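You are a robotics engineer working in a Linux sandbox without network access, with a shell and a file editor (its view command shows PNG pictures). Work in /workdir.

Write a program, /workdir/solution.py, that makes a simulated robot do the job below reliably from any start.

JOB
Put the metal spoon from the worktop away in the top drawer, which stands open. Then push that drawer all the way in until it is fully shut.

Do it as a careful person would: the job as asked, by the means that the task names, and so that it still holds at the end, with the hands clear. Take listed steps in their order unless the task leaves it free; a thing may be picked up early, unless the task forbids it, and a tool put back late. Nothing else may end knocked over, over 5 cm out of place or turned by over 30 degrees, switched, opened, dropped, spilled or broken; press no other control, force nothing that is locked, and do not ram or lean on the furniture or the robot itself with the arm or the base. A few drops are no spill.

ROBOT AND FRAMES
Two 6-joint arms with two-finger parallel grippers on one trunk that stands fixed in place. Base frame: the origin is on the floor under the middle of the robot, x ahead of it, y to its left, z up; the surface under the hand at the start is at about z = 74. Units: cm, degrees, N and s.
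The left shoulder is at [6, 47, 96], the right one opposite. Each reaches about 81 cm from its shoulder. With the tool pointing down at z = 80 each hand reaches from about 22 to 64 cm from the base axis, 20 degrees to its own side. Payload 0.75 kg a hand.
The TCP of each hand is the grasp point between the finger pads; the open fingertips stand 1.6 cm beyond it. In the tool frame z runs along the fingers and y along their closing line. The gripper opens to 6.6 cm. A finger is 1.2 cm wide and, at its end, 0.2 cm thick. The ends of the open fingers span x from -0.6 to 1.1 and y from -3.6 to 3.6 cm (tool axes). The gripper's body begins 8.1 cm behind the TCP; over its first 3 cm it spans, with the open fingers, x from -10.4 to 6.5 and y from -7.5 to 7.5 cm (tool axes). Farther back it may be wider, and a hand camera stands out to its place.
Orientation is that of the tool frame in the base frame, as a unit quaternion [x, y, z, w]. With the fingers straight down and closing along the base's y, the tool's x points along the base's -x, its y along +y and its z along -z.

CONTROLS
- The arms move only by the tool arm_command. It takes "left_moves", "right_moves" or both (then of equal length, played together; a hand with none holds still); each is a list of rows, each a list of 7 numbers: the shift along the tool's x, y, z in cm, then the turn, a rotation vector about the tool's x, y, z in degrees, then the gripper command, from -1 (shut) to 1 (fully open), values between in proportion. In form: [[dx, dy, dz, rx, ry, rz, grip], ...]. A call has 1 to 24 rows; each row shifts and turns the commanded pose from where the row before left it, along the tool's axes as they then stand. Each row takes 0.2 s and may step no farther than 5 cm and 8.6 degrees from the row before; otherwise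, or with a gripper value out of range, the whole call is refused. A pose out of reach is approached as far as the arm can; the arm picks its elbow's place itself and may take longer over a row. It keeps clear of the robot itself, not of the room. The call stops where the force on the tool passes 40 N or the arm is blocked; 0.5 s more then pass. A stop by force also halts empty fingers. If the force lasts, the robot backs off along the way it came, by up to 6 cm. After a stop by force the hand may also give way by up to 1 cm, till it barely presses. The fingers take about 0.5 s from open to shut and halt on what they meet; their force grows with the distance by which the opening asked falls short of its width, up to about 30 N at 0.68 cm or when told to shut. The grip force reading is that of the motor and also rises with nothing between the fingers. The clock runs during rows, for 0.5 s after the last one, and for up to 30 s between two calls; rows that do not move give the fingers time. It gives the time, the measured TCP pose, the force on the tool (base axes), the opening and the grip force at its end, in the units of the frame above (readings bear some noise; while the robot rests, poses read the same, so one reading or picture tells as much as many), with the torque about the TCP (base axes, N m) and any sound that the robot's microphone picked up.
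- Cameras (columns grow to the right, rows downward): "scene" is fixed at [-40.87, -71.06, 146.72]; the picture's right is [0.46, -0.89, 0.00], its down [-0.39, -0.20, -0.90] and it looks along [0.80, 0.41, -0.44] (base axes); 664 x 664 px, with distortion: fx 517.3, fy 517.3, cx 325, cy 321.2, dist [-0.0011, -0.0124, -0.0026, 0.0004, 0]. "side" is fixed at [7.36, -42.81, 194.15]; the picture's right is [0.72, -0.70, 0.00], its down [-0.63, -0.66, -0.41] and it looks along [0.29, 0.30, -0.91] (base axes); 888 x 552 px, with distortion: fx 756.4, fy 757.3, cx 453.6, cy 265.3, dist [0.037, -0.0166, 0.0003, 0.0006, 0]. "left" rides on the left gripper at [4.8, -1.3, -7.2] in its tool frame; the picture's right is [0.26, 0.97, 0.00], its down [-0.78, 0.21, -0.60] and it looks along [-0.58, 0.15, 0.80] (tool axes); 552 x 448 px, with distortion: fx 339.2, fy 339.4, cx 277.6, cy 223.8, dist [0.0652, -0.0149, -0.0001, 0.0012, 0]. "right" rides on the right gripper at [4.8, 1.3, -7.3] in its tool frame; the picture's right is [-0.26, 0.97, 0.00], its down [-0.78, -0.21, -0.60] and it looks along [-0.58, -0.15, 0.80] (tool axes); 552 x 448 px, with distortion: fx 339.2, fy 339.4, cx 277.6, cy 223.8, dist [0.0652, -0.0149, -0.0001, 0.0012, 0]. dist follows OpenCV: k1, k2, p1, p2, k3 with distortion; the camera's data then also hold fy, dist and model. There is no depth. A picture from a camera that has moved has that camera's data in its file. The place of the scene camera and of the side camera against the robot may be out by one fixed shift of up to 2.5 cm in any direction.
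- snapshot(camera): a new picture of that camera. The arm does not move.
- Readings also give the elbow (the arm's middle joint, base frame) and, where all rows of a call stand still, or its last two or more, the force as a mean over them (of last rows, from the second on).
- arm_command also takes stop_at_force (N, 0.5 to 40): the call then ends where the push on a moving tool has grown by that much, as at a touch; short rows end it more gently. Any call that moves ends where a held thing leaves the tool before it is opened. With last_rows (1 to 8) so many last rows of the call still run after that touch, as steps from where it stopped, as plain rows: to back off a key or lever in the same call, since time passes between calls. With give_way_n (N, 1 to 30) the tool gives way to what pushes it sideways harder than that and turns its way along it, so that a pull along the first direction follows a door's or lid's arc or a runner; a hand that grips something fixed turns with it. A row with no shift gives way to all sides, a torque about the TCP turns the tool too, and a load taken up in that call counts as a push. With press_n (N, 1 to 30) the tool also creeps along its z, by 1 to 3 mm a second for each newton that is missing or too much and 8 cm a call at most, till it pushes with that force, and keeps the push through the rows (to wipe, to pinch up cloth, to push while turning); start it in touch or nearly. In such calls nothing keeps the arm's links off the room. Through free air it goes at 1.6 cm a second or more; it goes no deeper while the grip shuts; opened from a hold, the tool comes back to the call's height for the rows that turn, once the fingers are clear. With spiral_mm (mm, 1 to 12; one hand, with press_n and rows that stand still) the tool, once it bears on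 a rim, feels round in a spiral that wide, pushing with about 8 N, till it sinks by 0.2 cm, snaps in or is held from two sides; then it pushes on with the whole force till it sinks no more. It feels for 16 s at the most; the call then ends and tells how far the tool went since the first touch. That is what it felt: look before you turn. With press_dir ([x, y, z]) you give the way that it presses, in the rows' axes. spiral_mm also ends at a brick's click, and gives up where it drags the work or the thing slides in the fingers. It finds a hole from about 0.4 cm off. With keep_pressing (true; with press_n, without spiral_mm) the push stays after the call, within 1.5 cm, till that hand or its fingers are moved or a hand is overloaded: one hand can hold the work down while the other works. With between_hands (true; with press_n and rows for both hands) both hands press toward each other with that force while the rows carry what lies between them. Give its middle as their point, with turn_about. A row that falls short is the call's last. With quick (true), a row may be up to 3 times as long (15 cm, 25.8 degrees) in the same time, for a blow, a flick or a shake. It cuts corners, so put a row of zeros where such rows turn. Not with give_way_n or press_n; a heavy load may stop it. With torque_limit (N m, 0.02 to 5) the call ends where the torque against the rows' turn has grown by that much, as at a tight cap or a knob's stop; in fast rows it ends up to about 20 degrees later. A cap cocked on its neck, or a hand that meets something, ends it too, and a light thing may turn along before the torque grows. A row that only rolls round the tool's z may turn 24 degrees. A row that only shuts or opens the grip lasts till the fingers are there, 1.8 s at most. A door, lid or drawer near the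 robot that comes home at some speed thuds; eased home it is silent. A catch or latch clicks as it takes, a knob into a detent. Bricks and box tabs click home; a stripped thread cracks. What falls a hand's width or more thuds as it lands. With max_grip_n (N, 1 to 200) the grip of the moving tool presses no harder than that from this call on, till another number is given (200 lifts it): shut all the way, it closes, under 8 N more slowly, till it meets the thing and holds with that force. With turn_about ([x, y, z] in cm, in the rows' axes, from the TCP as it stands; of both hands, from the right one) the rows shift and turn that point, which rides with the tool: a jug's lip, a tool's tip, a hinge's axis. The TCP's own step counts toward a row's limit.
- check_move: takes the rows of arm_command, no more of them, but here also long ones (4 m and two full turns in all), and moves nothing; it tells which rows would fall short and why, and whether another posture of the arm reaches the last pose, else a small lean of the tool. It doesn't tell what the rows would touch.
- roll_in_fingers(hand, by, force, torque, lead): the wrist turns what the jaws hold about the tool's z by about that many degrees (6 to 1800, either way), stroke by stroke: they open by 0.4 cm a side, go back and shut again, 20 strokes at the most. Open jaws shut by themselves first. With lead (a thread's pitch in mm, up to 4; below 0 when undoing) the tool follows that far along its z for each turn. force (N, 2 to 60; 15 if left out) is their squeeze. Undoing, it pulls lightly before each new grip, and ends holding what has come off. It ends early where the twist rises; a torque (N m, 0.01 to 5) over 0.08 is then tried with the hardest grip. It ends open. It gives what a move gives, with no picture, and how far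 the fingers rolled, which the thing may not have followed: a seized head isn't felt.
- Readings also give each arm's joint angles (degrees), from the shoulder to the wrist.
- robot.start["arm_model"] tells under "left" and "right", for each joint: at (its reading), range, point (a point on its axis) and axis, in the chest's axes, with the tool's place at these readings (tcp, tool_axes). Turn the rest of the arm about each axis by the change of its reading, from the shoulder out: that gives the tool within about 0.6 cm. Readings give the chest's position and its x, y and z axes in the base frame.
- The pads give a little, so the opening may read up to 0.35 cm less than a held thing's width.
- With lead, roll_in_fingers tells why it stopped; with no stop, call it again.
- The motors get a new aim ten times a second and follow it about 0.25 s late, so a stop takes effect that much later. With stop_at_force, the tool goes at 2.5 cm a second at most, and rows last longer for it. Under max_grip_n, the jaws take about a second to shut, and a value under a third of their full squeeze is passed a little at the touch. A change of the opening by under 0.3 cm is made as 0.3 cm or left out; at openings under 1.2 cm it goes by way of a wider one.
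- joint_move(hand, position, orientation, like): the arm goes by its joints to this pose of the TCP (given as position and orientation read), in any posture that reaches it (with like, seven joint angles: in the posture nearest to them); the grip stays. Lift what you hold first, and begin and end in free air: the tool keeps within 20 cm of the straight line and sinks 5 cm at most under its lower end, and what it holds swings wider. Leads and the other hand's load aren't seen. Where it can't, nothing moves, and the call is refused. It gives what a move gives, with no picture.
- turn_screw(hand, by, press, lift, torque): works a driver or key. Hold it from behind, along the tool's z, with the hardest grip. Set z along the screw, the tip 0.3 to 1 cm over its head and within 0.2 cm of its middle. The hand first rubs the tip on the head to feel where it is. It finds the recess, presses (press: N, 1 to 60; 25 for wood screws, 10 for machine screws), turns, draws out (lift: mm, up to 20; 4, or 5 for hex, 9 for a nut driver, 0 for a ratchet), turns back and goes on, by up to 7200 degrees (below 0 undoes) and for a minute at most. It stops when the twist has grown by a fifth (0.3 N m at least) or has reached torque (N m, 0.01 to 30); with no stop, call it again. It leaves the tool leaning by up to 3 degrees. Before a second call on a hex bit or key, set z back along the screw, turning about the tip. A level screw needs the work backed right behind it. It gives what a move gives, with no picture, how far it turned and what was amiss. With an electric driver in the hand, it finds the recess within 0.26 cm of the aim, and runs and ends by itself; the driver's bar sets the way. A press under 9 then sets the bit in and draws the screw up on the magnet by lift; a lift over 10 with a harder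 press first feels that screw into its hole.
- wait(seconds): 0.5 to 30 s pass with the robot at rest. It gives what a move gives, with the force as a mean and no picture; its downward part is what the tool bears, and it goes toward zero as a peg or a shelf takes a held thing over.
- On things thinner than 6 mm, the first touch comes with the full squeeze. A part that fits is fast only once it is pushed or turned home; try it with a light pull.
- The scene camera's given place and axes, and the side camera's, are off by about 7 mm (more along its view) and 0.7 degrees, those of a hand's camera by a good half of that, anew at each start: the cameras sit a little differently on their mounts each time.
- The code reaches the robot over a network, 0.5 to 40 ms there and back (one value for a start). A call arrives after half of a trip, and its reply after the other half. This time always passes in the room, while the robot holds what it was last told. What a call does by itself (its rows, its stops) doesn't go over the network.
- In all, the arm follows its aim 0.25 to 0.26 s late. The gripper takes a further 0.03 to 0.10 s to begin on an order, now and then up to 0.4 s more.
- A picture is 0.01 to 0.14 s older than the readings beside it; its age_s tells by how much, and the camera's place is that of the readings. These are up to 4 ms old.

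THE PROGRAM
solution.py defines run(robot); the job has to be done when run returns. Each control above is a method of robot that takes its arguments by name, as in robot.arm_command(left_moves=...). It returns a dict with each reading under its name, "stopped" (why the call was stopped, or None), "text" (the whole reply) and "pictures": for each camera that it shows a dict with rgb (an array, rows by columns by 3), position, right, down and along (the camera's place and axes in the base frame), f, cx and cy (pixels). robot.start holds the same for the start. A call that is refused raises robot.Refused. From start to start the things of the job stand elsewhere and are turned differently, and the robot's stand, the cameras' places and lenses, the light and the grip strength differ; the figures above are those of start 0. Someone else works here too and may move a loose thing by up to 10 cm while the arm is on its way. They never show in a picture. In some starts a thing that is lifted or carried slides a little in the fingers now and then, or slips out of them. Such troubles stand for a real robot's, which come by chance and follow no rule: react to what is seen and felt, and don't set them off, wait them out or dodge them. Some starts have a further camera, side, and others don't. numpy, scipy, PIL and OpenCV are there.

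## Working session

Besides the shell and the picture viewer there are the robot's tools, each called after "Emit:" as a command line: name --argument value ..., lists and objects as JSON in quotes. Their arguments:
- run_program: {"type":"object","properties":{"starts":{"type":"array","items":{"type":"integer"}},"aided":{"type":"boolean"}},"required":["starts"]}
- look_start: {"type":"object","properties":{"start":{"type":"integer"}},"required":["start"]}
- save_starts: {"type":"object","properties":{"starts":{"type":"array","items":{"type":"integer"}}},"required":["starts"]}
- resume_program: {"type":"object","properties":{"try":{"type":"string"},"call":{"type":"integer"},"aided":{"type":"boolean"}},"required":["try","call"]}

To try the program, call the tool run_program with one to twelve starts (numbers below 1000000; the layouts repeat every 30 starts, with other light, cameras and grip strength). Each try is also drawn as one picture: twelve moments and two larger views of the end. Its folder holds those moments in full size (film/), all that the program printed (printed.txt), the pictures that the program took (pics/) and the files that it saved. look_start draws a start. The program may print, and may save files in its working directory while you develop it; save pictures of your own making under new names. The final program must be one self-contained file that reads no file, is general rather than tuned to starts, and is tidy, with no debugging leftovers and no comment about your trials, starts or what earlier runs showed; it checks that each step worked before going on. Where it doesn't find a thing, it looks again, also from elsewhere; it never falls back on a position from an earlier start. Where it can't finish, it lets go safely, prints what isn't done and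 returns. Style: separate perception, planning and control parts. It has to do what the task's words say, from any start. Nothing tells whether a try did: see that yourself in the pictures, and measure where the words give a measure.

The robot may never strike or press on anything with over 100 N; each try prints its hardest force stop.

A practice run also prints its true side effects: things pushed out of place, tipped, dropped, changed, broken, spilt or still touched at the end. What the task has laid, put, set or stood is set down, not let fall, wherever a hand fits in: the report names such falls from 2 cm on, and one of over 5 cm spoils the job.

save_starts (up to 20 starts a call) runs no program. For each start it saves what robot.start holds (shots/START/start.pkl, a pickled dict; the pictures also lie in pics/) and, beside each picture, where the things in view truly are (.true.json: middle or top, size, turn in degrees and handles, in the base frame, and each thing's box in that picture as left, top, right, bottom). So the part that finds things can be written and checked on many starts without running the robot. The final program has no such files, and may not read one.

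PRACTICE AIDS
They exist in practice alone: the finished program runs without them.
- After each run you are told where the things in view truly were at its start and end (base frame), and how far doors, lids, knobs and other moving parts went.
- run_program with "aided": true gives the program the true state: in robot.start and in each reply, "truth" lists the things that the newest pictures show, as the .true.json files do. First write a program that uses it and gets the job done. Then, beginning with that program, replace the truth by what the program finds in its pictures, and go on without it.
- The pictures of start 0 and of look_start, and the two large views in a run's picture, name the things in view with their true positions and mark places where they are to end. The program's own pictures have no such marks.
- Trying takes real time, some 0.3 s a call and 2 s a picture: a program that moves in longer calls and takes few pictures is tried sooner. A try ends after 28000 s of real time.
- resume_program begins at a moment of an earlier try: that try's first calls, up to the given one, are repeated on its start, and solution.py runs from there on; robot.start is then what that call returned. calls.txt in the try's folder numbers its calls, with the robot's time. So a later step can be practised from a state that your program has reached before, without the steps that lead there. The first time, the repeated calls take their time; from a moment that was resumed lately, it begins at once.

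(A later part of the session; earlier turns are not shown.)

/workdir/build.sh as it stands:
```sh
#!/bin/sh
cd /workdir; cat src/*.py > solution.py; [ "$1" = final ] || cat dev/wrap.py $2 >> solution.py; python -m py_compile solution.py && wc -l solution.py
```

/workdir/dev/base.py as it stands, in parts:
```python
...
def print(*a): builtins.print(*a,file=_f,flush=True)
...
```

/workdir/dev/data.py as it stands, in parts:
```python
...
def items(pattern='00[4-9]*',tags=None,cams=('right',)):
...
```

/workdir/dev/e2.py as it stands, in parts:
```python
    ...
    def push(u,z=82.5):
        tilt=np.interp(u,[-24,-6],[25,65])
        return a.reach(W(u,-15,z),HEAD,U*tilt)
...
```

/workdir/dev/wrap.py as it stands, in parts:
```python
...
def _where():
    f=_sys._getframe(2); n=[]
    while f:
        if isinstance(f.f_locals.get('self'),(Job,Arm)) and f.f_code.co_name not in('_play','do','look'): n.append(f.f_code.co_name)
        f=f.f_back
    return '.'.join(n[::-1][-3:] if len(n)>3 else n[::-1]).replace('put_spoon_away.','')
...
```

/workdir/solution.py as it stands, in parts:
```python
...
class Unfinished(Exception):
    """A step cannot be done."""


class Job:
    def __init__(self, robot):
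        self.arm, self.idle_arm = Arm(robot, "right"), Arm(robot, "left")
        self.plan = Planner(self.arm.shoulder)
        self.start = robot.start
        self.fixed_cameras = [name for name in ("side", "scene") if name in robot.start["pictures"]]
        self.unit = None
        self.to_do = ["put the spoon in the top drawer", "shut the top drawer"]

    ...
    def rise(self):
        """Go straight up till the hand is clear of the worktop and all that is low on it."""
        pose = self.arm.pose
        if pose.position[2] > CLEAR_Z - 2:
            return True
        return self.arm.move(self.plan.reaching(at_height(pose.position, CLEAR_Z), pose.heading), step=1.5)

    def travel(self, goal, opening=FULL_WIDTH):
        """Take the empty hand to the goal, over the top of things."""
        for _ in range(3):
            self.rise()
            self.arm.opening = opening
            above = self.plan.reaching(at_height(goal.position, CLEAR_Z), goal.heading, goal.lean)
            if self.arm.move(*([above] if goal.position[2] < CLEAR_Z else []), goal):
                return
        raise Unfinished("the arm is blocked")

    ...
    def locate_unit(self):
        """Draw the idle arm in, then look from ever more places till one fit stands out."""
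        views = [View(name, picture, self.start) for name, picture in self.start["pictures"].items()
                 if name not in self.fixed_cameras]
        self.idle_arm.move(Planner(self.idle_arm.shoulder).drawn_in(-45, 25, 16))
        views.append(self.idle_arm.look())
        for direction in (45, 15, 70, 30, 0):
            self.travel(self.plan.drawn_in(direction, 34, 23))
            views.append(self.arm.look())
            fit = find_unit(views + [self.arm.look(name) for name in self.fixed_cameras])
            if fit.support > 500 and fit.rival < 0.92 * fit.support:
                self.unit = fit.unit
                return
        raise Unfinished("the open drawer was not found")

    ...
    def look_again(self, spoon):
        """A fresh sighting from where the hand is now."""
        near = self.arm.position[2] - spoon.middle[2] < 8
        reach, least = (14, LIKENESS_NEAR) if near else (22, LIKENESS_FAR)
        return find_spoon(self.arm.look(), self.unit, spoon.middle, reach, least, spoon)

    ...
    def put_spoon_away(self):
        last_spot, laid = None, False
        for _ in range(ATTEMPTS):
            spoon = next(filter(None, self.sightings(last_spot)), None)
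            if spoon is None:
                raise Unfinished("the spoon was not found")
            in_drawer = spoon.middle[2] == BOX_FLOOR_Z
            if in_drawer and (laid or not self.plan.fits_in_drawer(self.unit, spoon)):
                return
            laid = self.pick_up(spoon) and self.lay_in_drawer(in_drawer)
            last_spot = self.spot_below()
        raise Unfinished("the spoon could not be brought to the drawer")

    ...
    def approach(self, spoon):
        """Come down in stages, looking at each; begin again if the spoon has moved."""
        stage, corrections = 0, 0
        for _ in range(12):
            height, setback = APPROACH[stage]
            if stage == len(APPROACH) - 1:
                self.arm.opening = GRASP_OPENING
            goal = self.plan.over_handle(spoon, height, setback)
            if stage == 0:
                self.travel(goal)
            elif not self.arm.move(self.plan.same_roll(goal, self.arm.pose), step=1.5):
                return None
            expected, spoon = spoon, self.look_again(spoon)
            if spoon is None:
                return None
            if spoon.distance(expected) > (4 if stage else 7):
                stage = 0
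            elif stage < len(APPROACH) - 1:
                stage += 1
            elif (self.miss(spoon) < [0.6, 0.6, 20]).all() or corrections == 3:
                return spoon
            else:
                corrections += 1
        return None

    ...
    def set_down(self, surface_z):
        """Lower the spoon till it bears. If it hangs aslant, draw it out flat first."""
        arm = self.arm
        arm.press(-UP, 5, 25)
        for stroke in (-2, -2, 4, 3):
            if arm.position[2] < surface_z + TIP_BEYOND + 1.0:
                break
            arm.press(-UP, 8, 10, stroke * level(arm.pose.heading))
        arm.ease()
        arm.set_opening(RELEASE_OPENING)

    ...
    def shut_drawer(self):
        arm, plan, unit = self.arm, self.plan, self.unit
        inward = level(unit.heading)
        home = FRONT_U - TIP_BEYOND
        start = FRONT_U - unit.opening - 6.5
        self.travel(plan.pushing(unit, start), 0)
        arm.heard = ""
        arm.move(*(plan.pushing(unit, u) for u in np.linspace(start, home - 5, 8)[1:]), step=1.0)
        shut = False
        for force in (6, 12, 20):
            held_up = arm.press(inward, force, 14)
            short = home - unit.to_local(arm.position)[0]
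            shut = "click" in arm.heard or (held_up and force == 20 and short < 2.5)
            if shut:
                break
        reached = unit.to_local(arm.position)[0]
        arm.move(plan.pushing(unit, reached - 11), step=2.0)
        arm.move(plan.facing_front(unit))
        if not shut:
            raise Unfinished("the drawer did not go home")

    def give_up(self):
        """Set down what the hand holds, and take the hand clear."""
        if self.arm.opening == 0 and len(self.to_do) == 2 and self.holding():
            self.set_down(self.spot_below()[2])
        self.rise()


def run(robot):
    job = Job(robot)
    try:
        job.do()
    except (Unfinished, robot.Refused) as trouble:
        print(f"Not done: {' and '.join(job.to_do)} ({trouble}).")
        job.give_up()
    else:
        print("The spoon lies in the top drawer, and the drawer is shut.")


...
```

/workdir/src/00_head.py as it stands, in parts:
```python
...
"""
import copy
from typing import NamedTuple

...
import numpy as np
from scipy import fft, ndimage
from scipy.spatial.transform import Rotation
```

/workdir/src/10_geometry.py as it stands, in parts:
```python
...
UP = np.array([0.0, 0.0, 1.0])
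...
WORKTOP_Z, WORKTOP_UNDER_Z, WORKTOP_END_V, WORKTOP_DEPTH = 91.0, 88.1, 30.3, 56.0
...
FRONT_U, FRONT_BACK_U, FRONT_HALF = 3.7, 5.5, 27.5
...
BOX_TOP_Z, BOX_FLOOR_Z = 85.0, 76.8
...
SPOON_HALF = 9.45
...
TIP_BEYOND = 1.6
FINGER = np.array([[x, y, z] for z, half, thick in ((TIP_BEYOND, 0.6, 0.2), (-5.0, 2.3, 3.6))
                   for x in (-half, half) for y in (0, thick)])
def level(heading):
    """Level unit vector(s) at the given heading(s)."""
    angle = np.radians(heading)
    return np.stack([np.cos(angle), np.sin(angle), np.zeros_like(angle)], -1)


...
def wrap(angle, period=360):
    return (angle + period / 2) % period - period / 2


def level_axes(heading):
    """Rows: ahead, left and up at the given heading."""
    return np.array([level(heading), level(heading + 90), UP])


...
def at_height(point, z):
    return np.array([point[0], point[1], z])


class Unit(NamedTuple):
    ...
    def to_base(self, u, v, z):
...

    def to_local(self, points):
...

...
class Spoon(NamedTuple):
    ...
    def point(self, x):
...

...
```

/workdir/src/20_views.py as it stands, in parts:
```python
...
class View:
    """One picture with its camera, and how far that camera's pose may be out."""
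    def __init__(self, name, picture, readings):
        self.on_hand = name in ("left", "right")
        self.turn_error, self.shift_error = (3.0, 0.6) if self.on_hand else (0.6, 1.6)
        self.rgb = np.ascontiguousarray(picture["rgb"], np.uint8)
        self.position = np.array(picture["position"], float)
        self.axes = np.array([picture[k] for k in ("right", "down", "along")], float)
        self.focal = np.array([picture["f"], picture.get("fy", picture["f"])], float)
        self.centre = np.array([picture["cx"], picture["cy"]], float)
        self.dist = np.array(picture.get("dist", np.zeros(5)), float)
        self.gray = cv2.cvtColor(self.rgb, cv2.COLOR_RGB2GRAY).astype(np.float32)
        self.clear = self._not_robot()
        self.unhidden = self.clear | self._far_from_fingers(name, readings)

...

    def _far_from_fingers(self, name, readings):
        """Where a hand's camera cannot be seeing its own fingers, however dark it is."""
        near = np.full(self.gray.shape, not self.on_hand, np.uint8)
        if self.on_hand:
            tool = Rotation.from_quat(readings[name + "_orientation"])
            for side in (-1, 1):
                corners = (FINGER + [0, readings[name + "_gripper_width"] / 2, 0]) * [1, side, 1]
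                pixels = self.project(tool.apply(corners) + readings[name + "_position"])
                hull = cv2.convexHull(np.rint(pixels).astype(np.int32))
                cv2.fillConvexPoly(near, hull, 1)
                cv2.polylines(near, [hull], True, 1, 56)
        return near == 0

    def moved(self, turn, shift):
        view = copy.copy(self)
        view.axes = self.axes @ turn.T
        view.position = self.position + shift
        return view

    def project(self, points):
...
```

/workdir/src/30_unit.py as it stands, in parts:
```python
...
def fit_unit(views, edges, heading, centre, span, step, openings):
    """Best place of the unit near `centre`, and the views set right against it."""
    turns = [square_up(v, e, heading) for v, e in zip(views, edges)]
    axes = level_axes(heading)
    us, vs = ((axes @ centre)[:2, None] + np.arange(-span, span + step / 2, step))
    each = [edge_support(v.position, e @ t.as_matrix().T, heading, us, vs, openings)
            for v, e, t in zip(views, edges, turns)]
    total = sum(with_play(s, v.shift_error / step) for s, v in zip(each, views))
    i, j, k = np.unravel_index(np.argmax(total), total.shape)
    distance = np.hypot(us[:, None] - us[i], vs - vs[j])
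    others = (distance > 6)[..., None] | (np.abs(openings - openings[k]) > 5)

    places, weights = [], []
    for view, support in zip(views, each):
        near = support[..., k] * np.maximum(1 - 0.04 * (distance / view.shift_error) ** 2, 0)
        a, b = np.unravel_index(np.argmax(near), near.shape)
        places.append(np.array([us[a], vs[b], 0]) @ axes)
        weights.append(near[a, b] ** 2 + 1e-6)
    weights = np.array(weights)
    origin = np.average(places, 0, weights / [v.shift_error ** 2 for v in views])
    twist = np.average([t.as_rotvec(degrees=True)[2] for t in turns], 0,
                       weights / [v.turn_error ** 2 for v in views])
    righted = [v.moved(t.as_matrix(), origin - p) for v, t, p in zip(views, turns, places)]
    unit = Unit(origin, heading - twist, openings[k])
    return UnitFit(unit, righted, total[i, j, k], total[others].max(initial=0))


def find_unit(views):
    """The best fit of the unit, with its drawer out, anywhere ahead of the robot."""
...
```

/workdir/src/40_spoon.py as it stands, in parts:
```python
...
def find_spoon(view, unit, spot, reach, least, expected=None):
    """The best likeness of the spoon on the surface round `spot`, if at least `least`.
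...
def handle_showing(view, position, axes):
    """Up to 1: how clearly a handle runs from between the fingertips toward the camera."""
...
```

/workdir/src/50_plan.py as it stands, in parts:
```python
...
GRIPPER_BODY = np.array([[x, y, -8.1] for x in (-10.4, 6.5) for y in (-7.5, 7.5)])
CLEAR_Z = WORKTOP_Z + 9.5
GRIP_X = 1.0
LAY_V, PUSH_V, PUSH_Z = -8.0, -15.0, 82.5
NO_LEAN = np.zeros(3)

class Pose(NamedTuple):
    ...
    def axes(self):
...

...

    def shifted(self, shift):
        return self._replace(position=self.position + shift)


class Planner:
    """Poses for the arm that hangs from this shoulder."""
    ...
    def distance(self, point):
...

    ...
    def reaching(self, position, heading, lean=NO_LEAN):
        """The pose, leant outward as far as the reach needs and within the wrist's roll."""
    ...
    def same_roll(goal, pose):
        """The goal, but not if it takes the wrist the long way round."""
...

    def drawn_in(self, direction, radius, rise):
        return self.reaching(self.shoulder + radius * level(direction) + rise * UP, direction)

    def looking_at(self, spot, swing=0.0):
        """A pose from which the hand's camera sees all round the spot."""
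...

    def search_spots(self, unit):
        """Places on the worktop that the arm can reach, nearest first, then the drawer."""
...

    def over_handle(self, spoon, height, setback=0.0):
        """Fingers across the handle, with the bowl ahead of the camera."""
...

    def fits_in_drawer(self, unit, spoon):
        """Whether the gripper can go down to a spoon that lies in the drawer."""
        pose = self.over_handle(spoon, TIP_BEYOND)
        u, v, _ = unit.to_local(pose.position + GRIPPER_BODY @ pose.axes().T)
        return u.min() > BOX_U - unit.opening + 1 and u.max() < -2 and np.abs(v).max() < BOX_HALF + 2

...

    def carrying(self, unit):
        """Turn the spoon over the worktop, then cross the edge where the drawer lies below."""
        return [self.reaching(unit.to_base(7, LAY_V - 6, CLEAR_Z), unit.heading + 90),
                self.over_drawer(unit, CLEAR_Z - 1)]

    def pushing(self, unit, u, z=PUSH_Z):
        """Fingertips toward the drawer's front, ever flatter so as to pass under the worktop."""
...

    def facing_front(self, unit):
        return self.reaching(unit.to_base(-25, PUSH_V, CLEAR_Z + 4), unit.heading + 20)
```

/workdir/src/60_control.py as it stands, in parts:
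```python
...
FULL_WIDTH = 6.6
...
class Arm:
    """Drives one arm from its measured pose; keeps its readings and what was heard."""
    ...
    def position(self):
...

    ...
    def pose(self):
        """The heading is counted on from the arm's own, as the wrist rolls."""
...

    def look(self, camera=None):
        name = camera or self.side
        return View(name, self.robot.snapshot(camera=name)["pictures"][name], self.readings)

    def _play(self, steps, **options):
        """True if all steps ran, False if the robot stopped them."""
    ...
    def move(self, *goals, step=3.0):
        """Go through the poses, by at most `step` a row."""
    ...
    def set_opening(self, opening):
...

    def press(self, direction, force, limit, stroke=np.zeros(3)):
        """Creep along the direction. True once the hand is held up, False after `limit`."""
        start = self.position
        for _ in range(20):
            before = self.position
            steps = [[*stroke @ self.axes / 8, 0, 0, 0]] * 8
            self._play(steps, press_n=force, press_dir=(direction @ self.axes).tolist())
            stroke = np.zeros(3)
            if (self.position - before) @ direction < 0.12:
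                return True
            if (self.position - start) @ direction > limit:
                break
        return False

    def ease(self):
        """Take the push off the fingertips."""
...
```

```bash
cd /workdir && cp -r src dev/src_008 && python - <<'E'
import re
def sub(f,a,b):
    s=open(f).read(); assert s.count(a)==1,(f,a,s.count(a)); open(f,'w').write(s.replace(a,b))
sub('src/00_head.py','from scipy import fft, ndimage','from scipy import ndimage')
sub('src/20_views.py','''    def moved(self, turn, shift):
        view = copy.copy(self)
        view.axes = self.axes @ turn.T
        view.position = self.position + shift
        return view
''','''    def placed(self, position, axes):
        """The same picture, with the camera's pose set right."""
        view = copy.copy(self)
        view.position, view.axes = position, axes
        return view
''')
sub('src/30_unit.py','''    righted = [v.moved(t.as_matrix(), origin - p) for v, t, p in zip(views, turns, places)]
''','''    righted = [v.placed(v.position + origin - p, t.apply(v.axes))
               for v, t, p in zip(views, turns, places)]
''')
sub('src/20_views.py','''        self.on_hand = name in ("left", "right")
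''','''        self.name, self.on_hand = name, name in ("left", "right")
''')
sub('src/20_views.py','self._far_from_fingers(name, readings)','self._far_from_fingers(readings)')
sub('src/20_views.py','''    def _far_from_fingers(self, name, readings):''','''    def _far_from_fingers(self, readings):''')
sub('src/20_views.py','''            tool = Rotation.from_quat(readings[name + "_orientation"])
            for side in (-1, 1):
                corners = (FINGER + [0, readings[name + "_gripper_width"] / 2, 0]) * [1, side, 1]
                pixels = self.project(tool.apply(corners) + readings[name + "_position"])
''','''            tool = Rotation.from_quat(readings[self.name + "_orientation"])
            finger = FINGER + [0, readings[self.name + "_gripper_width"] / 2, 0]
            for corners in (finger, finger * [1, -1, 1]):
                pixels = self.project(tool.apply(corners) + readings[self.name + "_position"])
''')
sub('src/50_plan.py','GRIP_X = 1.0','GRIP_X = 0.0')
sub('src/50_plan.py','''    def facing_front(self, unit):
        return''','''    def resting(self, unit):
        """Clear of the unit, in front of it."""
        return''')
sub('src/60_control.py','''    def press(self, direction, force, limit, stroke=np.zeros(3)):
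        """Creep along the direction. True once the hand is held up, False after `limit`."""
        start = self.position
        for _ in range(20):
            before = self.position
            steps = [[*stroke @ self.axes / 8, 0, 0, 0]] * 8
            self._play(steps, press_n=force, press_dir=(direction @ self.axes).tolist())
            stroke = np.zeros(3)
''','''    def stroke(self, shift, direction, force):
        """Shift the hand while it presses along the direction."""
        steps = [[*shift @ self.axes / 8, 0, 0, 0]] * 8
        self._play(steps, press_n=force, press_dir=(direction @ self.axes).tolist())

    def press(self, direction, force, limit):
        """Creep along the direction. True once the hand is held up, False after `limit`."""
        start = self.position
        for _ in range(20):
            before = self.position
            self.stroke(np.zeros(3), direction, force)
''')
E
cat > src/70_job.py <<'E'
# ----------------------------------------------------------------------- job

APPROACH = ((18.0, 8.0), (10.0, 4.0), (5.5, 0.0))  # height over the spoon, setback
GRASP_OPENING, RELEASE_OPENING = 4.3, 3.0
LIKENESS_FIXED, LIKENESS_FAR, LIKENESS_NEAR = 0.47, 0.45, 0.36
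PUSH_FORCES = (6, 12, 20)
ATTEMPTS = 8


class Unfinished(Exception):
    """A step cannot be done."""


class Job:
    def __init__(self, robot):
        self.start = robot.start
        self.arm, self.idle_arm = Arm(robot, "right"), Arm(robot, "left")
        self.plan = Planner(self.arm.shoulder)
        self.unit, self.fixed_views = None, []
        self.has_spoon = False
        self.to_do = ["put the spoon in the top drawer", "shut the top drawer"]

    def do(self):
        self.locate_unit()
        for step in (self.put_spoon_away, self.shut_drawer):
            step()
            self.to_do.pop(0)

    def give_up(self):
        """Set down what the hand holds, and take the hand clear."""
        if self.has_spoon:
            self.set_down(self.spot_below()[2])
        self.rise()

    # Getting about

    def rise(self):
        """Go straight up till the hand is clear of the worktop and all that is low on it."""
        if self.arm.position[2] < CLEAR_Z - 2:
            self.arm.move(self.plan.above(self.arm.pose), step=1.5)

    def travel(self, goal, opening=FULL_WIDTH):
        """Take the empty hand to the goal, over the top of things."""
        way = [self.plan.above(goal), goal] if goal.position[2] < CLEAR_Z else [goal]
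        for _ in range(3):
            self.rise()
            self.arm.opening = opening
            if self.arm.move(*way):
                return
        raise Unfinished("the arm is blocked")

    def carry(self, *goals, step):
        """Take the spoon through the poses. False if it is lost on the way."""
        for _ in range(3):
            arrived = self.arm.move(*goals, step=step)
            if not self.check_grip():
                return False
            if arrived:
                return True
        raise Unfinished("the arm is blocked")

    # Finding things

    def locate_unit(self):
        """Draw the idle arm in, then look from ever more places till one fit stands out."""
        first = [View(name, picture, self.start) for name, picture in self.start["pictures"].items()]
        self.idle_arm.move(Planner(self.idle_arm.shoulder).drawn_in(-45, 25, 16))
        views = [view for view in first if view.on_hand] + [self.idle_arm.look()]
        for direction in (45, 15, 70, 30, 0):
            self.travel(self.plan.drawn_in(direction, 34, 23))
            views.append(self.arm.look())
            fit = find_unit(views + [self.arm.look(view.name) for view in first if not view.on_hand])
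            if fit.support > 500 and fit.rival < 0.92 * fit.support:
                self.unit = fit.unit
                self.fixed_views = [view for view in fit.views if not view.on_hand]
                return
        raise Unfinished("the open drawer was not found")

    def sightings(self, last_spot):
        """The outcome of one look after another: at the last place first, then all round."""
        middle = self.unit.to_base(18, -22, WORKTOP_Z)
        for swing in (0, -35, 35):
            if last_spot is not None:
                yield self.look_at(last_spot, swing)
            for known in self.fixed_views:
                view = self.arm.look(known.name).placed(known.position, known.axes)
                yield find_spoon(view, self.unit, middle, 34, LIKENESS_FIXED)
            for spot in self.plan.search_spots(self.unit):
                yield self.look_at(spot, swing)

    def look_at(self, spot, swing):
        self.travel(self.plan.looking_at(spot, swing))
        return find_spoon(self.arm.look(), self.unit, spot, 28, LIKENESS_FAR)

    def look_again(self, spoon):
        """A fresh sighting from where the hand is now."""
        near = self.arm.position[2] - spoon.middle[2] < 8
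        reach, least = (14, LIKENESS_NEAR) if near else (22, LIKENESS_FAR)
        return find_spoon(self.arm.look(), self.unit, spoon.middle, reach, least, spoon)

    def spot_below(self):
        place = self.arm.position
        over_drawer = self.unit.to_local(place)[0] < 0 and self.unit.in_drawer(place)
        return at_height(place, BOX_FLOOR_Z if over_drawer else WORKTOP_Z)

    def check_grip(self):
        """A handle held by its flat faces is too thin to show in the width, so look as well."""
        arm = self.arm
        self.has_spoon = arm.width > 0.25 or handle_showing(arm.look(), arm.position, arm.axes) > 0.5
        return self.has_spoon

    # The spoon

    def put_spoon_away(self):
        """Done only once the spoon is seen lying in the drawer."""
        last_spot, laid = None, False
        for _ in range(ATTEMPTS):
            spoon = next(filter(None, self.sightings(last_spot)), None)
            if spoon is None:
                raise Unfinished("the spoon was not found")
            in_drawer = spoon.middle[2] == BOX_FLOOR_Z
            if in_drawer and (laid or not self.plan.fits_in_drawer(self.unit, spoon)):
                return
            laid = self.pick_up(spoon) and self.lay_in_drawer(in_drawer)
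            last_spot = self.spot_below()
        raise Unfinished("the spoon could not be brought to the drawer")

    def approach(self, spoon):
        """Come down in stages, looking at each; begin again if the spoon has moved."""
        arm, last = self.arm, len(APPROACH) - 1
        stage, corrections = 0, 0
        for _ in range(12):
            goal = self.plan.over_handle(spoon, *APPROACH[stage])
            if stage == last:
                arm.opening = GRASP_OPENING
            if stage == 0:
                self.travel(goal)
            elif not arm.move(self.plan.same_roll(goal, arm.pose), step=1.5):
                return None
            expected, spoon = spoon, self.look_again(spoon)
            if spoon is None:
                return None
            if spoon.distance(expected) > (4 if stage else 7):
                stage = 0
            elif stage < last:
                stage += 1
            elif corrections == 3 or (grip_error(arm.pose, spoon) < [0.6, 0.6, 20]).all():
                return spoon
            else:
                corrections += 1
        return None

    def pick_up(self, spoon):
        """Stand the fingertips on the surface on both sides of the handle, shut them and lift."""
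        arm = self.arm
        spoon = self.approach(spoon)
        if spoon is None:
            return False
        arm.press(-UP, 5, 7)
        if arm.position[2] > spoon.middle[2] + TIP_BEYOND + 0.7:
            return False
        spoon = self.look_again(spoon)
        if spoon is None or (grip_error(arm.pose, spoon) > [2.8, 1.4, 28]).any():
            return False
        arm.ease()
        arm.set_opening(0)
        if not self.check_grip():
            arm.set_opening(GRASP_OPENING)
            return False
        return self.carry(self.plan.above(arm.pose), step=1.5)

    def lay_in_drawer(self, from_drawer):
        plan, unit = self.plan, self.unit
        way = [] if from_drawer else [plan.before_edge(unit)]
        if not (self.carry(*way, plan.over_drawer(unit, CLEAR_Z - 1), step=2.0)
                and self.carry(plan.over_drawer(unit, BOX_FLOOR_Z + 5.5), step=1.5)):
            return False
        self.set_down(BOX_FLOOR_Z)
        return True

    def set_down(self, surface_z):
        """Lower the spoon till it bears. If it hangs aslant, draw it out flat first."""
        arm = self.arm
        arm.press(-UP, 5, 25)
        for length in (-2, -2, 4, 3):
            if arm.position[2] < surface_z + TIP_BEYOND + 1.0:
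                break
            arm.stroke(length * level(arm.pose.heading), -UP, 8)
            arm.press(-UP, 8, 10)
        arm.ease()
        arm.set_opening(RELEASE_OPENING)
        self.has_spoon = False

    # The drawer

    def shut_drawer(self):
        """Push the front with shut fingers, then draw back from under the worktop."""
        arm, plan, unit = self.arm, self.plan, self.unit
        way = plan.closing(unit)
        self.travel(way[0], 0)
        arm.heard = ""
        arm.move(*way[1:], step=1.0)
        shut = any(self.ease_home(force) for force in PUSH_FORCES)
        arm.move(plan.pushing(unit, unit.to_local(arm.position)[0] - 11), step=2.0)
        arm.move(plan.resting(unit))
        if not shut:
            raise Unfinished("the drawer did not go home")

    def ease_home(self, force):
        """Shut: the front stops at its place, and has latched or withstands the hardest push."""
        held_up = self.arm.press(level(self.unit.heading), force, 14)
        short = HOME_U - self.unit.to_local(self.arm.position)[0]
        return held_up and short < 3 and ("click" in self.arm.heard or force == PUSH_FORCES[-1])


def run(robot):
    job = Job(robot)
    try:
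        job.do()
    except (Unfinished, robot.Refused) as trouble:
        print(f"Not done: {' and '.join(job.to_do)} ({trouble}).")
        with contextlib.suppress(robot.Refused):
            job.give_up()
    else:
        print("The spoon lies in the top drawer, and the drawer is shut.")
E
python - <<'E'
def sub(f,a,b):
    s=open(f).read(); assert s.count(a)==1,(f,a,s.count(a)); open(f,'w').write(s.replace(a,b))
sub('src/00_head.py','import copy\n','import contextlib\nimport copy\n')
sub('src/50_plan.py','''    def carrying(self, unit):
        """Turn the spoon over the worktop, then cross the edge where the drawer lies below."""
        return [self.reaching(unit.to_base(7, LAY_V - 6, CLEAR_Z), unit.heading + 90),
                self.over_drawer(unit, CLEAR_Z - 1)]
''','''    def before_edge(self, unit):
        """Where the spoon, turned already, leaves the worktop with the drawer below it."""
        return self.reaching(unit.to_base(7, LAY_V - 6, CLEAR_Z), unit.heading + 90)
''')
sub('src/50_plan.py','''    def resting(self, unit):''','''    def closing(self, unit):
        """Poses from before the open drawer's front to a little short of home."""
        return [self.pushing(unit, u) for u in np.linspace(HOME_U - unit.opening - 5, HOME_U - 5, 8)]

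    def resting(self, unit):''')
sub('src/50_plan.py','''    def drawn_in(self''','''    def above(self, pose):
        return self.reaching(at_height(pose.position, CLEAR_Z), pose.heading)

    def drawn_in(self''')
sub('src/50_plan.py','''    def shifted(self, shift):
        return self._replace(position=self.position + shift)

''','''
def grip_error(pose, spoon):
    """How far the fingers are off the grip: along the handle, across it, and turned."""
    along, across, _ = level_axes(spoon.heading) @ (pose.position - spoon.point(GRIP_X))
    return np.abs([along, across, wrap(pose.heading - spoon.heading)])

''')
sub('src/50_plan.py','''NO_LEAN = np''','''HOME_U = FRONT_U - TIP_BEYOND
NO_LEAN = np''')
sub('src/50_plan.py','''    def above(self, pose):
        return self.reaching(at_height(pose.position, CLEAR_Z), pose.heading)
''','''    def above(self, pose, lean=NO_LEAN):
        return self.reaching(at_height(pose.position, CLEAR_Z), pose.heading, lean)
''')
sub('src/70_job.py','self.plan.above(goal), goal]','self.plan.above(goal, goal.lean), goal]')
sub('dev/wrap.py',"not in('_play','do','look')","not in('_play','do','look','stroke','<genexpr>')")
E
grep -n 'shifted' src/*.py; ./build.sh
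```

```text
src/30_unit.py:95:        shifted = (np.roll(support, k, axis) * (1 - 0.04 * (k / play) ** 2)
src/30_unit.py:97:        support = np.maximum.reduce(list(shifted))
967 solution.py
```

```bash
cd /workdir && python - <<'E'
def sub(f,a,b):
    s=open(f).read(); assert s.count(a)==1,(f,a,s.count(a)); open(f,'w').write(s.replace(a,b))
sub('src/50_plan.py','''        """Whether the gripper can go down to a spoon that lies in the drawer."""
        pose = self.over_handle(spoon, TIP_BEYOND)
        u, v, _ = unit.to_local(pose.position + GRIPPER_BODY @ pose.axes().T)
''','''        """Whether the gripper can go down to a spoon that lies in the drawer, and lift it."""
        pose = self.over_handle(spoon, TIP_BEYOND)
        body = pose.position + GRIPPER_BODY @ pose.axes().T
        u, v, _ = unit.to_local(np.vstack([body, spoon.point(-SPOON_HALF)]))
''')
E
./build.sh
```

```text
968 solution.py
```

Emit:
run_program --starts '[73,74,75,76,77,79,80,82,85,86,88,89]' --aided true

```text
start 73: the program ran to its end; ended at 100 s after 49 calls; force stops 0; side effects: none; picture: runs/009_start73/film.png
truly, at the start (base frame, cm): spoon middle [43.7, -49.4, 91.9], turned -177.0 degrees; top sink unit drawer inside top [58.4, -15.3, 76.8], turned -135.0 degrees; top sink unit drawer middle [53.7, -10.6, 78.7], slid to 32.0 (shut 0.0, open 47.5)
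truly, at the end (base frame, cm): spoon middle [66.6, -35.6, 77.7], turned 43.0 degrees; top sink unit drawer middle [76.3, -33.3, 78.7], slid to -0.0 (shut 0.0, open 47.5)
truly, parts that move: top sink unit drawer slides from 0 (shut) to 475 (open) mm: 320 at the start, 0 to 320 on the way, -0 at the end; second sink unit drawer slides from 0 (shut) to 475 (open) mm: 0 at the start, 0 to 0 on the way, 0 at the end
The spoon lies in the top drawer, and the drawer is shut.

start 74: the program ran to its end; ended at 95 s after 54 calls; force stops 0; side effects: none; picture: runs/009_start74/film.png
truly, at the start (base frame, cm): spoon middle [42.2, -37.3, 91.9], turned 52.0 degrees; top sink unit drawer inside top [58.4, -15.3, 76.8], turned -135.0 degrees; top sink unit drawer middle [53.7, -10.6, 78.7], slid to 32.0 (shut 0.0, open 47.5); tub of dish soap paste middle [64.1, -48.5, 92.7], turned -135.0 degrees
truly, at the end (base frame, cm): spoon middle [66.8, -34.9, 77.7], turned 43.0 degrees; top sink unit drawer middle [76.3, -33.3, 78.7], slid to -0.0 (shut 0.0, open 47.5)
truly, parts that move: top sink unit drawer slides from 0 (shut) to 475 (open) mm: 320 at the start, -0 to 320 on the way, -0 at the end; tap spout turns from 0 (shut) to 60 (open) degrees: 0 at the start, 0 to 0 on the way, 0 at the end; second sink unit drawer slides from 0 (shut) to 475 (open) mm: 0 at the start, 0 to 0 on the way, 0 at the end; third sink unit drawer slides from 0 (shut) to 475 (open) mm: 0 at the start, 0 to 0 on the way, 0 at the end
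The spoon lies in the top drawer, and the drawer is shut.

start 75: the program ran to its end; ended at 95 s after 51 calls; force stops 0; side effects: none; picture: runs/009_start75/film.png
truly, at the start (base frame, cm): spoon middle [52.0, -36.3, 91.9], turned -22.0 degrees; top sink unit drawer inside top [61.9, -11.8, 76.8], turned -135.0 degrees; top sink unit drawer middle [57.2, -7.1, 78.7], slid to 32.0 (shut 0.0, open 47.5); tap spout middle [47.9, -93.5, 118.2], turned to 0.0 degrees (shut 0.0, open 60.0)
truly, at the end (base frame, cm): spoon middle [69.9, -32.6, 77.7], turned 43.0 degrees; top sink unit drawer middle [79.9, -29.7, 78.7], slid to -0.0 (shut 0.0, open 47.5)
truly, parts that move: top sink unit drawer slides from 0 (shut) to 475 (open) mm: 320 at the start, 0 to 320 on the way, -0 at the end; tap spout turns from 0 (shut) to 60 (open) degrees: 0 at the start, 0 to 0 on the way, 0 at the end; second sink unit drawer slides from 0 (shut) to 475 (open) mm: 0 at the start, 0 to 0 on the way, 0 at the end; third sink unit drawer slides from 0 (shut) to 475 (open) mm: 0 at the start, 0 to 0 on the way, 0 at the end
The spoon lies in the top drawer, and the drawer is shut.

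start 76: the program ran to its end; ended at 119 s after 61 calls; force stops 0; side effects: none; picture: runs/009_start76/film.png
truly, at the start (base frame, cm): spoon middle [54.8, -38.5, 91.9], turned -114.0 degrees; top sink unit drawer inside top [61.9, -11.8, 76.8], turned -135.0 degrees; top sink unit drawer middle [57.2, -7.1, 78.7], slid to 32.0 (shut 0.0, open 47.5)
truly, at the end (base frame, cm): spoon middle [68.1, -33.6, 77.7], turned 42.0 degrees; top sink unit drawer middle [79.9, -29.7, 78.7], slid to -0.0 (shut 0.0, open 47.5)
truly, parts that move: top sink unit drawer slides from 0 (shut) to 475 (open) mm: 320 at the start, 0 to 320 on the way, -0 at the end; second sink unit drawer slides from 0 (shut) to 475 (open) mm: 0 at the start, 0 to 0 on the way, 0 at the end; third sink unit drawer slides from 0 (shut) to 475 (open) mm: 0 at the start, 0 to 0 on the way, 0 at the end
The spoon lies in the top drawer, and the drawer is shut.

start 77: the program ran to its end; ended at 92 s after 52 calls; force stops 0; side effects: none; picture: runs/009_start77/film.png
truly, at the start (base frame, cm): spoon middle [50.6, -39.6, 91.9], turned 40.0 degrees; top sink unit drawer inside top [61.9, -11.8, 76.8], turned -135.0 degrees; top sink unit drawer middle [57.2, -7.1, 78.7], slid to 32.0 (shut 0.0, open 47.5); tub of dish soap paste middle [66.1, -43.5, 92.7], turned -135.0 degrees
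truly, at the end (base frame, cm): spoon middle [70.4, -31.5, 77.7], turned 49.0 degrees; top sink unit drawer middle [79.9, -29.7, 78.7], slid to -0.0 (shut 0.0, open 47.5)
truly, parts that move: top sink unit drawer slides from 0 (shut) to 475 (open) mm: 320 at the start, -0 to 320 on the way, -0 at the end; second sink unit drawer slides from 0 (shut) to 475 (open) mm: 0 at the start, 0 to 0 on the way, 0 at the end; tap spout turns from 0 (shut) to 60 (open) degrees: 0 at the start, 0 to 0 on the way, 0 at the end; third sink unit drawer slides from 0 (shut) to 475 (open) mm: 0 at the start, 0 to 0 on the way, 0 at the end
The spoon lies in the top drawer, and the drawer is shut.

start 79: the program ran to its end; ended at 87 s after 47 calls; force stops 0; side effects: none; picture: runs/009_start79/film.png
truly, at the start (base frame, cm): spoon middle [33.2, -48.6, 91.9], turned 35.0 degrees; top sink unit drawer inside top [58.4, -15.3, 76.8], turned -135.0 degrees; top sink unit drawer middle [53.7, -10.6, 78.7], slid to 32.0 (shut 0.0, open 47.5); tub of dish soap paste middle [63.4, -55.4, 92.7], turned -135.0 degrees; oven glove middle [78.7, -24.8, 92.4], turned -130.0 degrees
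truly, at the end (base frame, cm): spoon middle [67.1, -34.7, 77.7], turned 47.0 degrees; top sink unit drawer middle [76.3, -33.3, 78.7], slid to -0.0 (shut 0.0, open 47.5)
truly, parts that move: top sink unit drawer slides from 0 (shut) to 475 (open) mm: 320 at the start, -0 to 320 on the way, -0 at the end; second sink unit drawer slides from 0 (shut) to 475 (open) mm: 0 at the start, 0 to 0 on the way, 0 at the end; third sink unit drawer slides from 0 (shut) to 475 (open) mm: 0 at the start, 0 to 0 on the way, 0 at the end
The spoon lies in the top drawer, and the drawer is shut.

start 80: the program ran to its end; ended at 84 s after 45 calls; force stops 0; side effects: none; picture: runs/009_start80/film.png
truly, at the start (base frame, cm): spoon middle [46.8, -44.5, 91.9], turned 17.0 degrees; top sink unit drawer inside top [61.9, -11.8, 76.8], turned -135.0 degrees; top sink unit drawer middle [57.2, -7.1, 78.7], slid to 32.0 (shut 0.0, open 47.5)
truly, at the end (base frame, cm): spoon middle [71.0, -31.1, 77.7], turned 40.0 degrees; top sink unit drawer middle [79.9, -29.7, 78.7], slid to -0.0 (shut 0.0, open 47.5)
truly, parts that move: top sink unit drawer slides from 0 (shut) to 475 (open) mm: 320 at the start, -0 to 320 on the way, -0 at the end; second sink unit drawer slides from 0 (shut) to 475 (open) mm: 0 at the start, 0 to 0 on the way, 0 at the end; third sink unit drawer slides from 0 (shut) to 475 (open) mm: 0 at the start, 0 to 0 on the way, 0 at the end
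The spoon lies in the top drawer, and the drawer is shut.

start 82: the program ran to its end; ended at 91 s after 49 calls; force stops 0; side effects: none; picture: runs/009_start82/film.png
truly, at the start (base frame, cm): spoon middle [41.5, -47.2, 91.9], turned -49.0 degrees; top sink unit drawer inside top [58.4, -15.3, 76.8], turned -135.0 degrees; top sink unit drawer middle [53.7, -10.6, 78.7], slid to 32.0 (shut 0.0, open 47.5); tub of dish soap paste middle [64.9, -49.3, 92.7], turned -135.0 degrees
truly, at the end (base frame, cm): spoon middle [67.0, -35.1, 77.7], turned 47.0 degrees; top sink unit drawer middle [76.3, -33.3, 78.7], slid to -0.0 (shut 0.0, open 47.5)
truly, parts that move: top sink unit drawer slides from 0 (shut) to 475 (open) mm: 320 at the start, -0 to 321.1 on the way, -0 at the end; tap spout turns from 0 (shut) to 60 (open) degrees: 0 at the start, 0 to 0 on the way, 0 at the end; second sink unit drawer slides from 0 (shut) to 475 (open) mm: 0 at the start, 0 to 0 on the way, 0 at the end; third sink unit drawer slides from 0 (shut) to 475 (open) mm: 0 at the start, 0 to 0 on the way, 0 at the end
The spoon lies in the top drawer, and the drawer is shut.

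start 85: the program ran to its end; ended at 84 s after 47 calls; force stops 0; side effects: none; picture: runs/009_start85/film.png
truly, at the start (base frame, cm): spoon middle [51.0, -38.8, 91.9], turned 63.0 degrees; top sink unit drawer inside top [58.4, -15.3, 76.8], turned -135.0 degrees; top sink unit drawer middle [53.7, -10.6, 78.7], slid to 32.0 (shut 0.0, open 47.5); tub of dish soap paste middle [61.9, -56.9, 92.7], turned -135.0 degrees
truly, at the end (base frame, cm): spoon middle [67.2, -34.2, 77.7], turned 36.0 degrees; top sink unit drawer middle [76.3, -33.3, 78.7], slid to -0.0 (shut 0.0, open 47.5)
truly, parts that move: top sink unit drawer slides from 0 (shut) to 475 (open) mm: 320 at the start, -0 to 320 on the way, -0 at the end; second sink unit drawer slides from 0 (shut) to 475 (open) mm: 0 at the start, 0 to 0 on the way, 0 at the end; third sink unit drawer slides from 0 (shut) to 475 (open) mm: 0 at the start, 0 to 0 on the way, 0 at the end
The spoon lies in the top drawer, and the drawer is shut.

start 86: the program ran to its end; ended at 92 s after 46 calls; force stops 0; side effects: none; picture: runs/009_start86/film.png
truly, at the start (base frame, cm): spoon middle [50.6, -33.2, 91.9], turned -79.0 degrees; top sink unit drawer inside top [58.4, -15.3, 76.8], turned -135.0 degrees; top sink unit drawer middle [53.7, -10.6, 78.7], slid to 32.0 (shut 0.0, open 47.5); tub of dish soap paste middle [69.9, -48.9, 92.7], turned -135.0 degrees
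truly, at the end (base frame, cm): spoon middle [67.1, -35.0, 77.7], turned 46.0 degrees; top sink unit drawer middle [76.3, -33.3, 78.7], slid to -0.0 (shut 0.0, open 47.5)
truly, parts that move: top sink unit drawer slides from 0 (shut) to 475 (open) mm: 320 at the start, 0 to 320 on the way, -0 at the end; second sink unit drawer slides from 0 (shut) to 475 (open) mm: 0 at the start, 0 to 0 on the way, 0 at the end; third sink unit drawer slides from 0 (shut) to 475 (open) mm: 0 at the start, 0 to 0 on the way, 0 at the end
The spoon lies in the top drawer, and the drawer is shut.

start 88: the program ran to its end; ended at 106 s after 54 calls; force stops 0; side effects: none; picture: runs/009_start88/film.png
truly, at the start (base frame, cm): spoon middle [54.0, -35.2, 91.9], turned 121.0 degrees; top sink unit drawer inside top [61.9, -11.8, 76.8], turned -135.0 degrees; top sink unit drawer middle [57.2, -7.1, 78.7], slid to 32.0 (shut 0.0, open 47.5); plug middle [66.5, -85.2, 92.6], turned -135.0 degrees
truly, at the end (base frame, cm): spoon middle [70.6, -31.1, 77.7], turned 42.0 degrees; top sink unit drawer middle [79.9, -29.7, 78.7], slid to -0.0 (shut 0.0, open 47.5)
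truly, parts that move: top sink unit drawer slides from 0 (shut) to 475 (open) mm: 320 at the start, 0 to 320 on the way, -0 at the end; second sink unit drawer slides from 0 (shut) to 475 (open) mm: 0 at the start, 0 to 0 on the way, 0 at the end; third sink unit drawer slides from 0 (shut) to 475 (open) mm: 0 at the start, 0 to 0 on the way, 0 at the end
The spoon lies in the top drawer, and the drawer is shut.

start 89: the program ran to its end; ended at 100 s after 55 calls; force stops 0; side effects: none; picture: runs/009_start89/film.png
truly, at the start (base frame, cm): spoon middle [47.0, -47.7, 91.9], turned 6.0 degrees; top sink unit drawer inside top [61.9, -18.8, 76.8], turned -135.0 degrees; top sink unit drawer middle [57.2, -14.2, 78.7], slid to 32.0 (shut 0.0, open 47.5)
truly, at the end (base frame, cm): spoon middle [69.6, -38.3, 77.7], turned 46.0 degrees; top sink unit drawer middle [79.9, -36.8, 78.7], slid to -0.0 (shut 0.0, open 47.5)
truly, parts that move: top sink unit drawer slides from 0 (shut) to 475 (open) mm: 320 at the start, 0 to 320 on the way, -0 at the end; second sink unit drawer slides from 0 (shut) to 475 (open) mm: 0 at the start, 0 to 0 on the way, 0 at the end; third sink unit drawer slides from 0 (shut) to 475 (open) mm: 0 at the start, 0 to 0 on the way, 0 at the end
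The spoon lies in the top drawer, and the drawer is shut.
```

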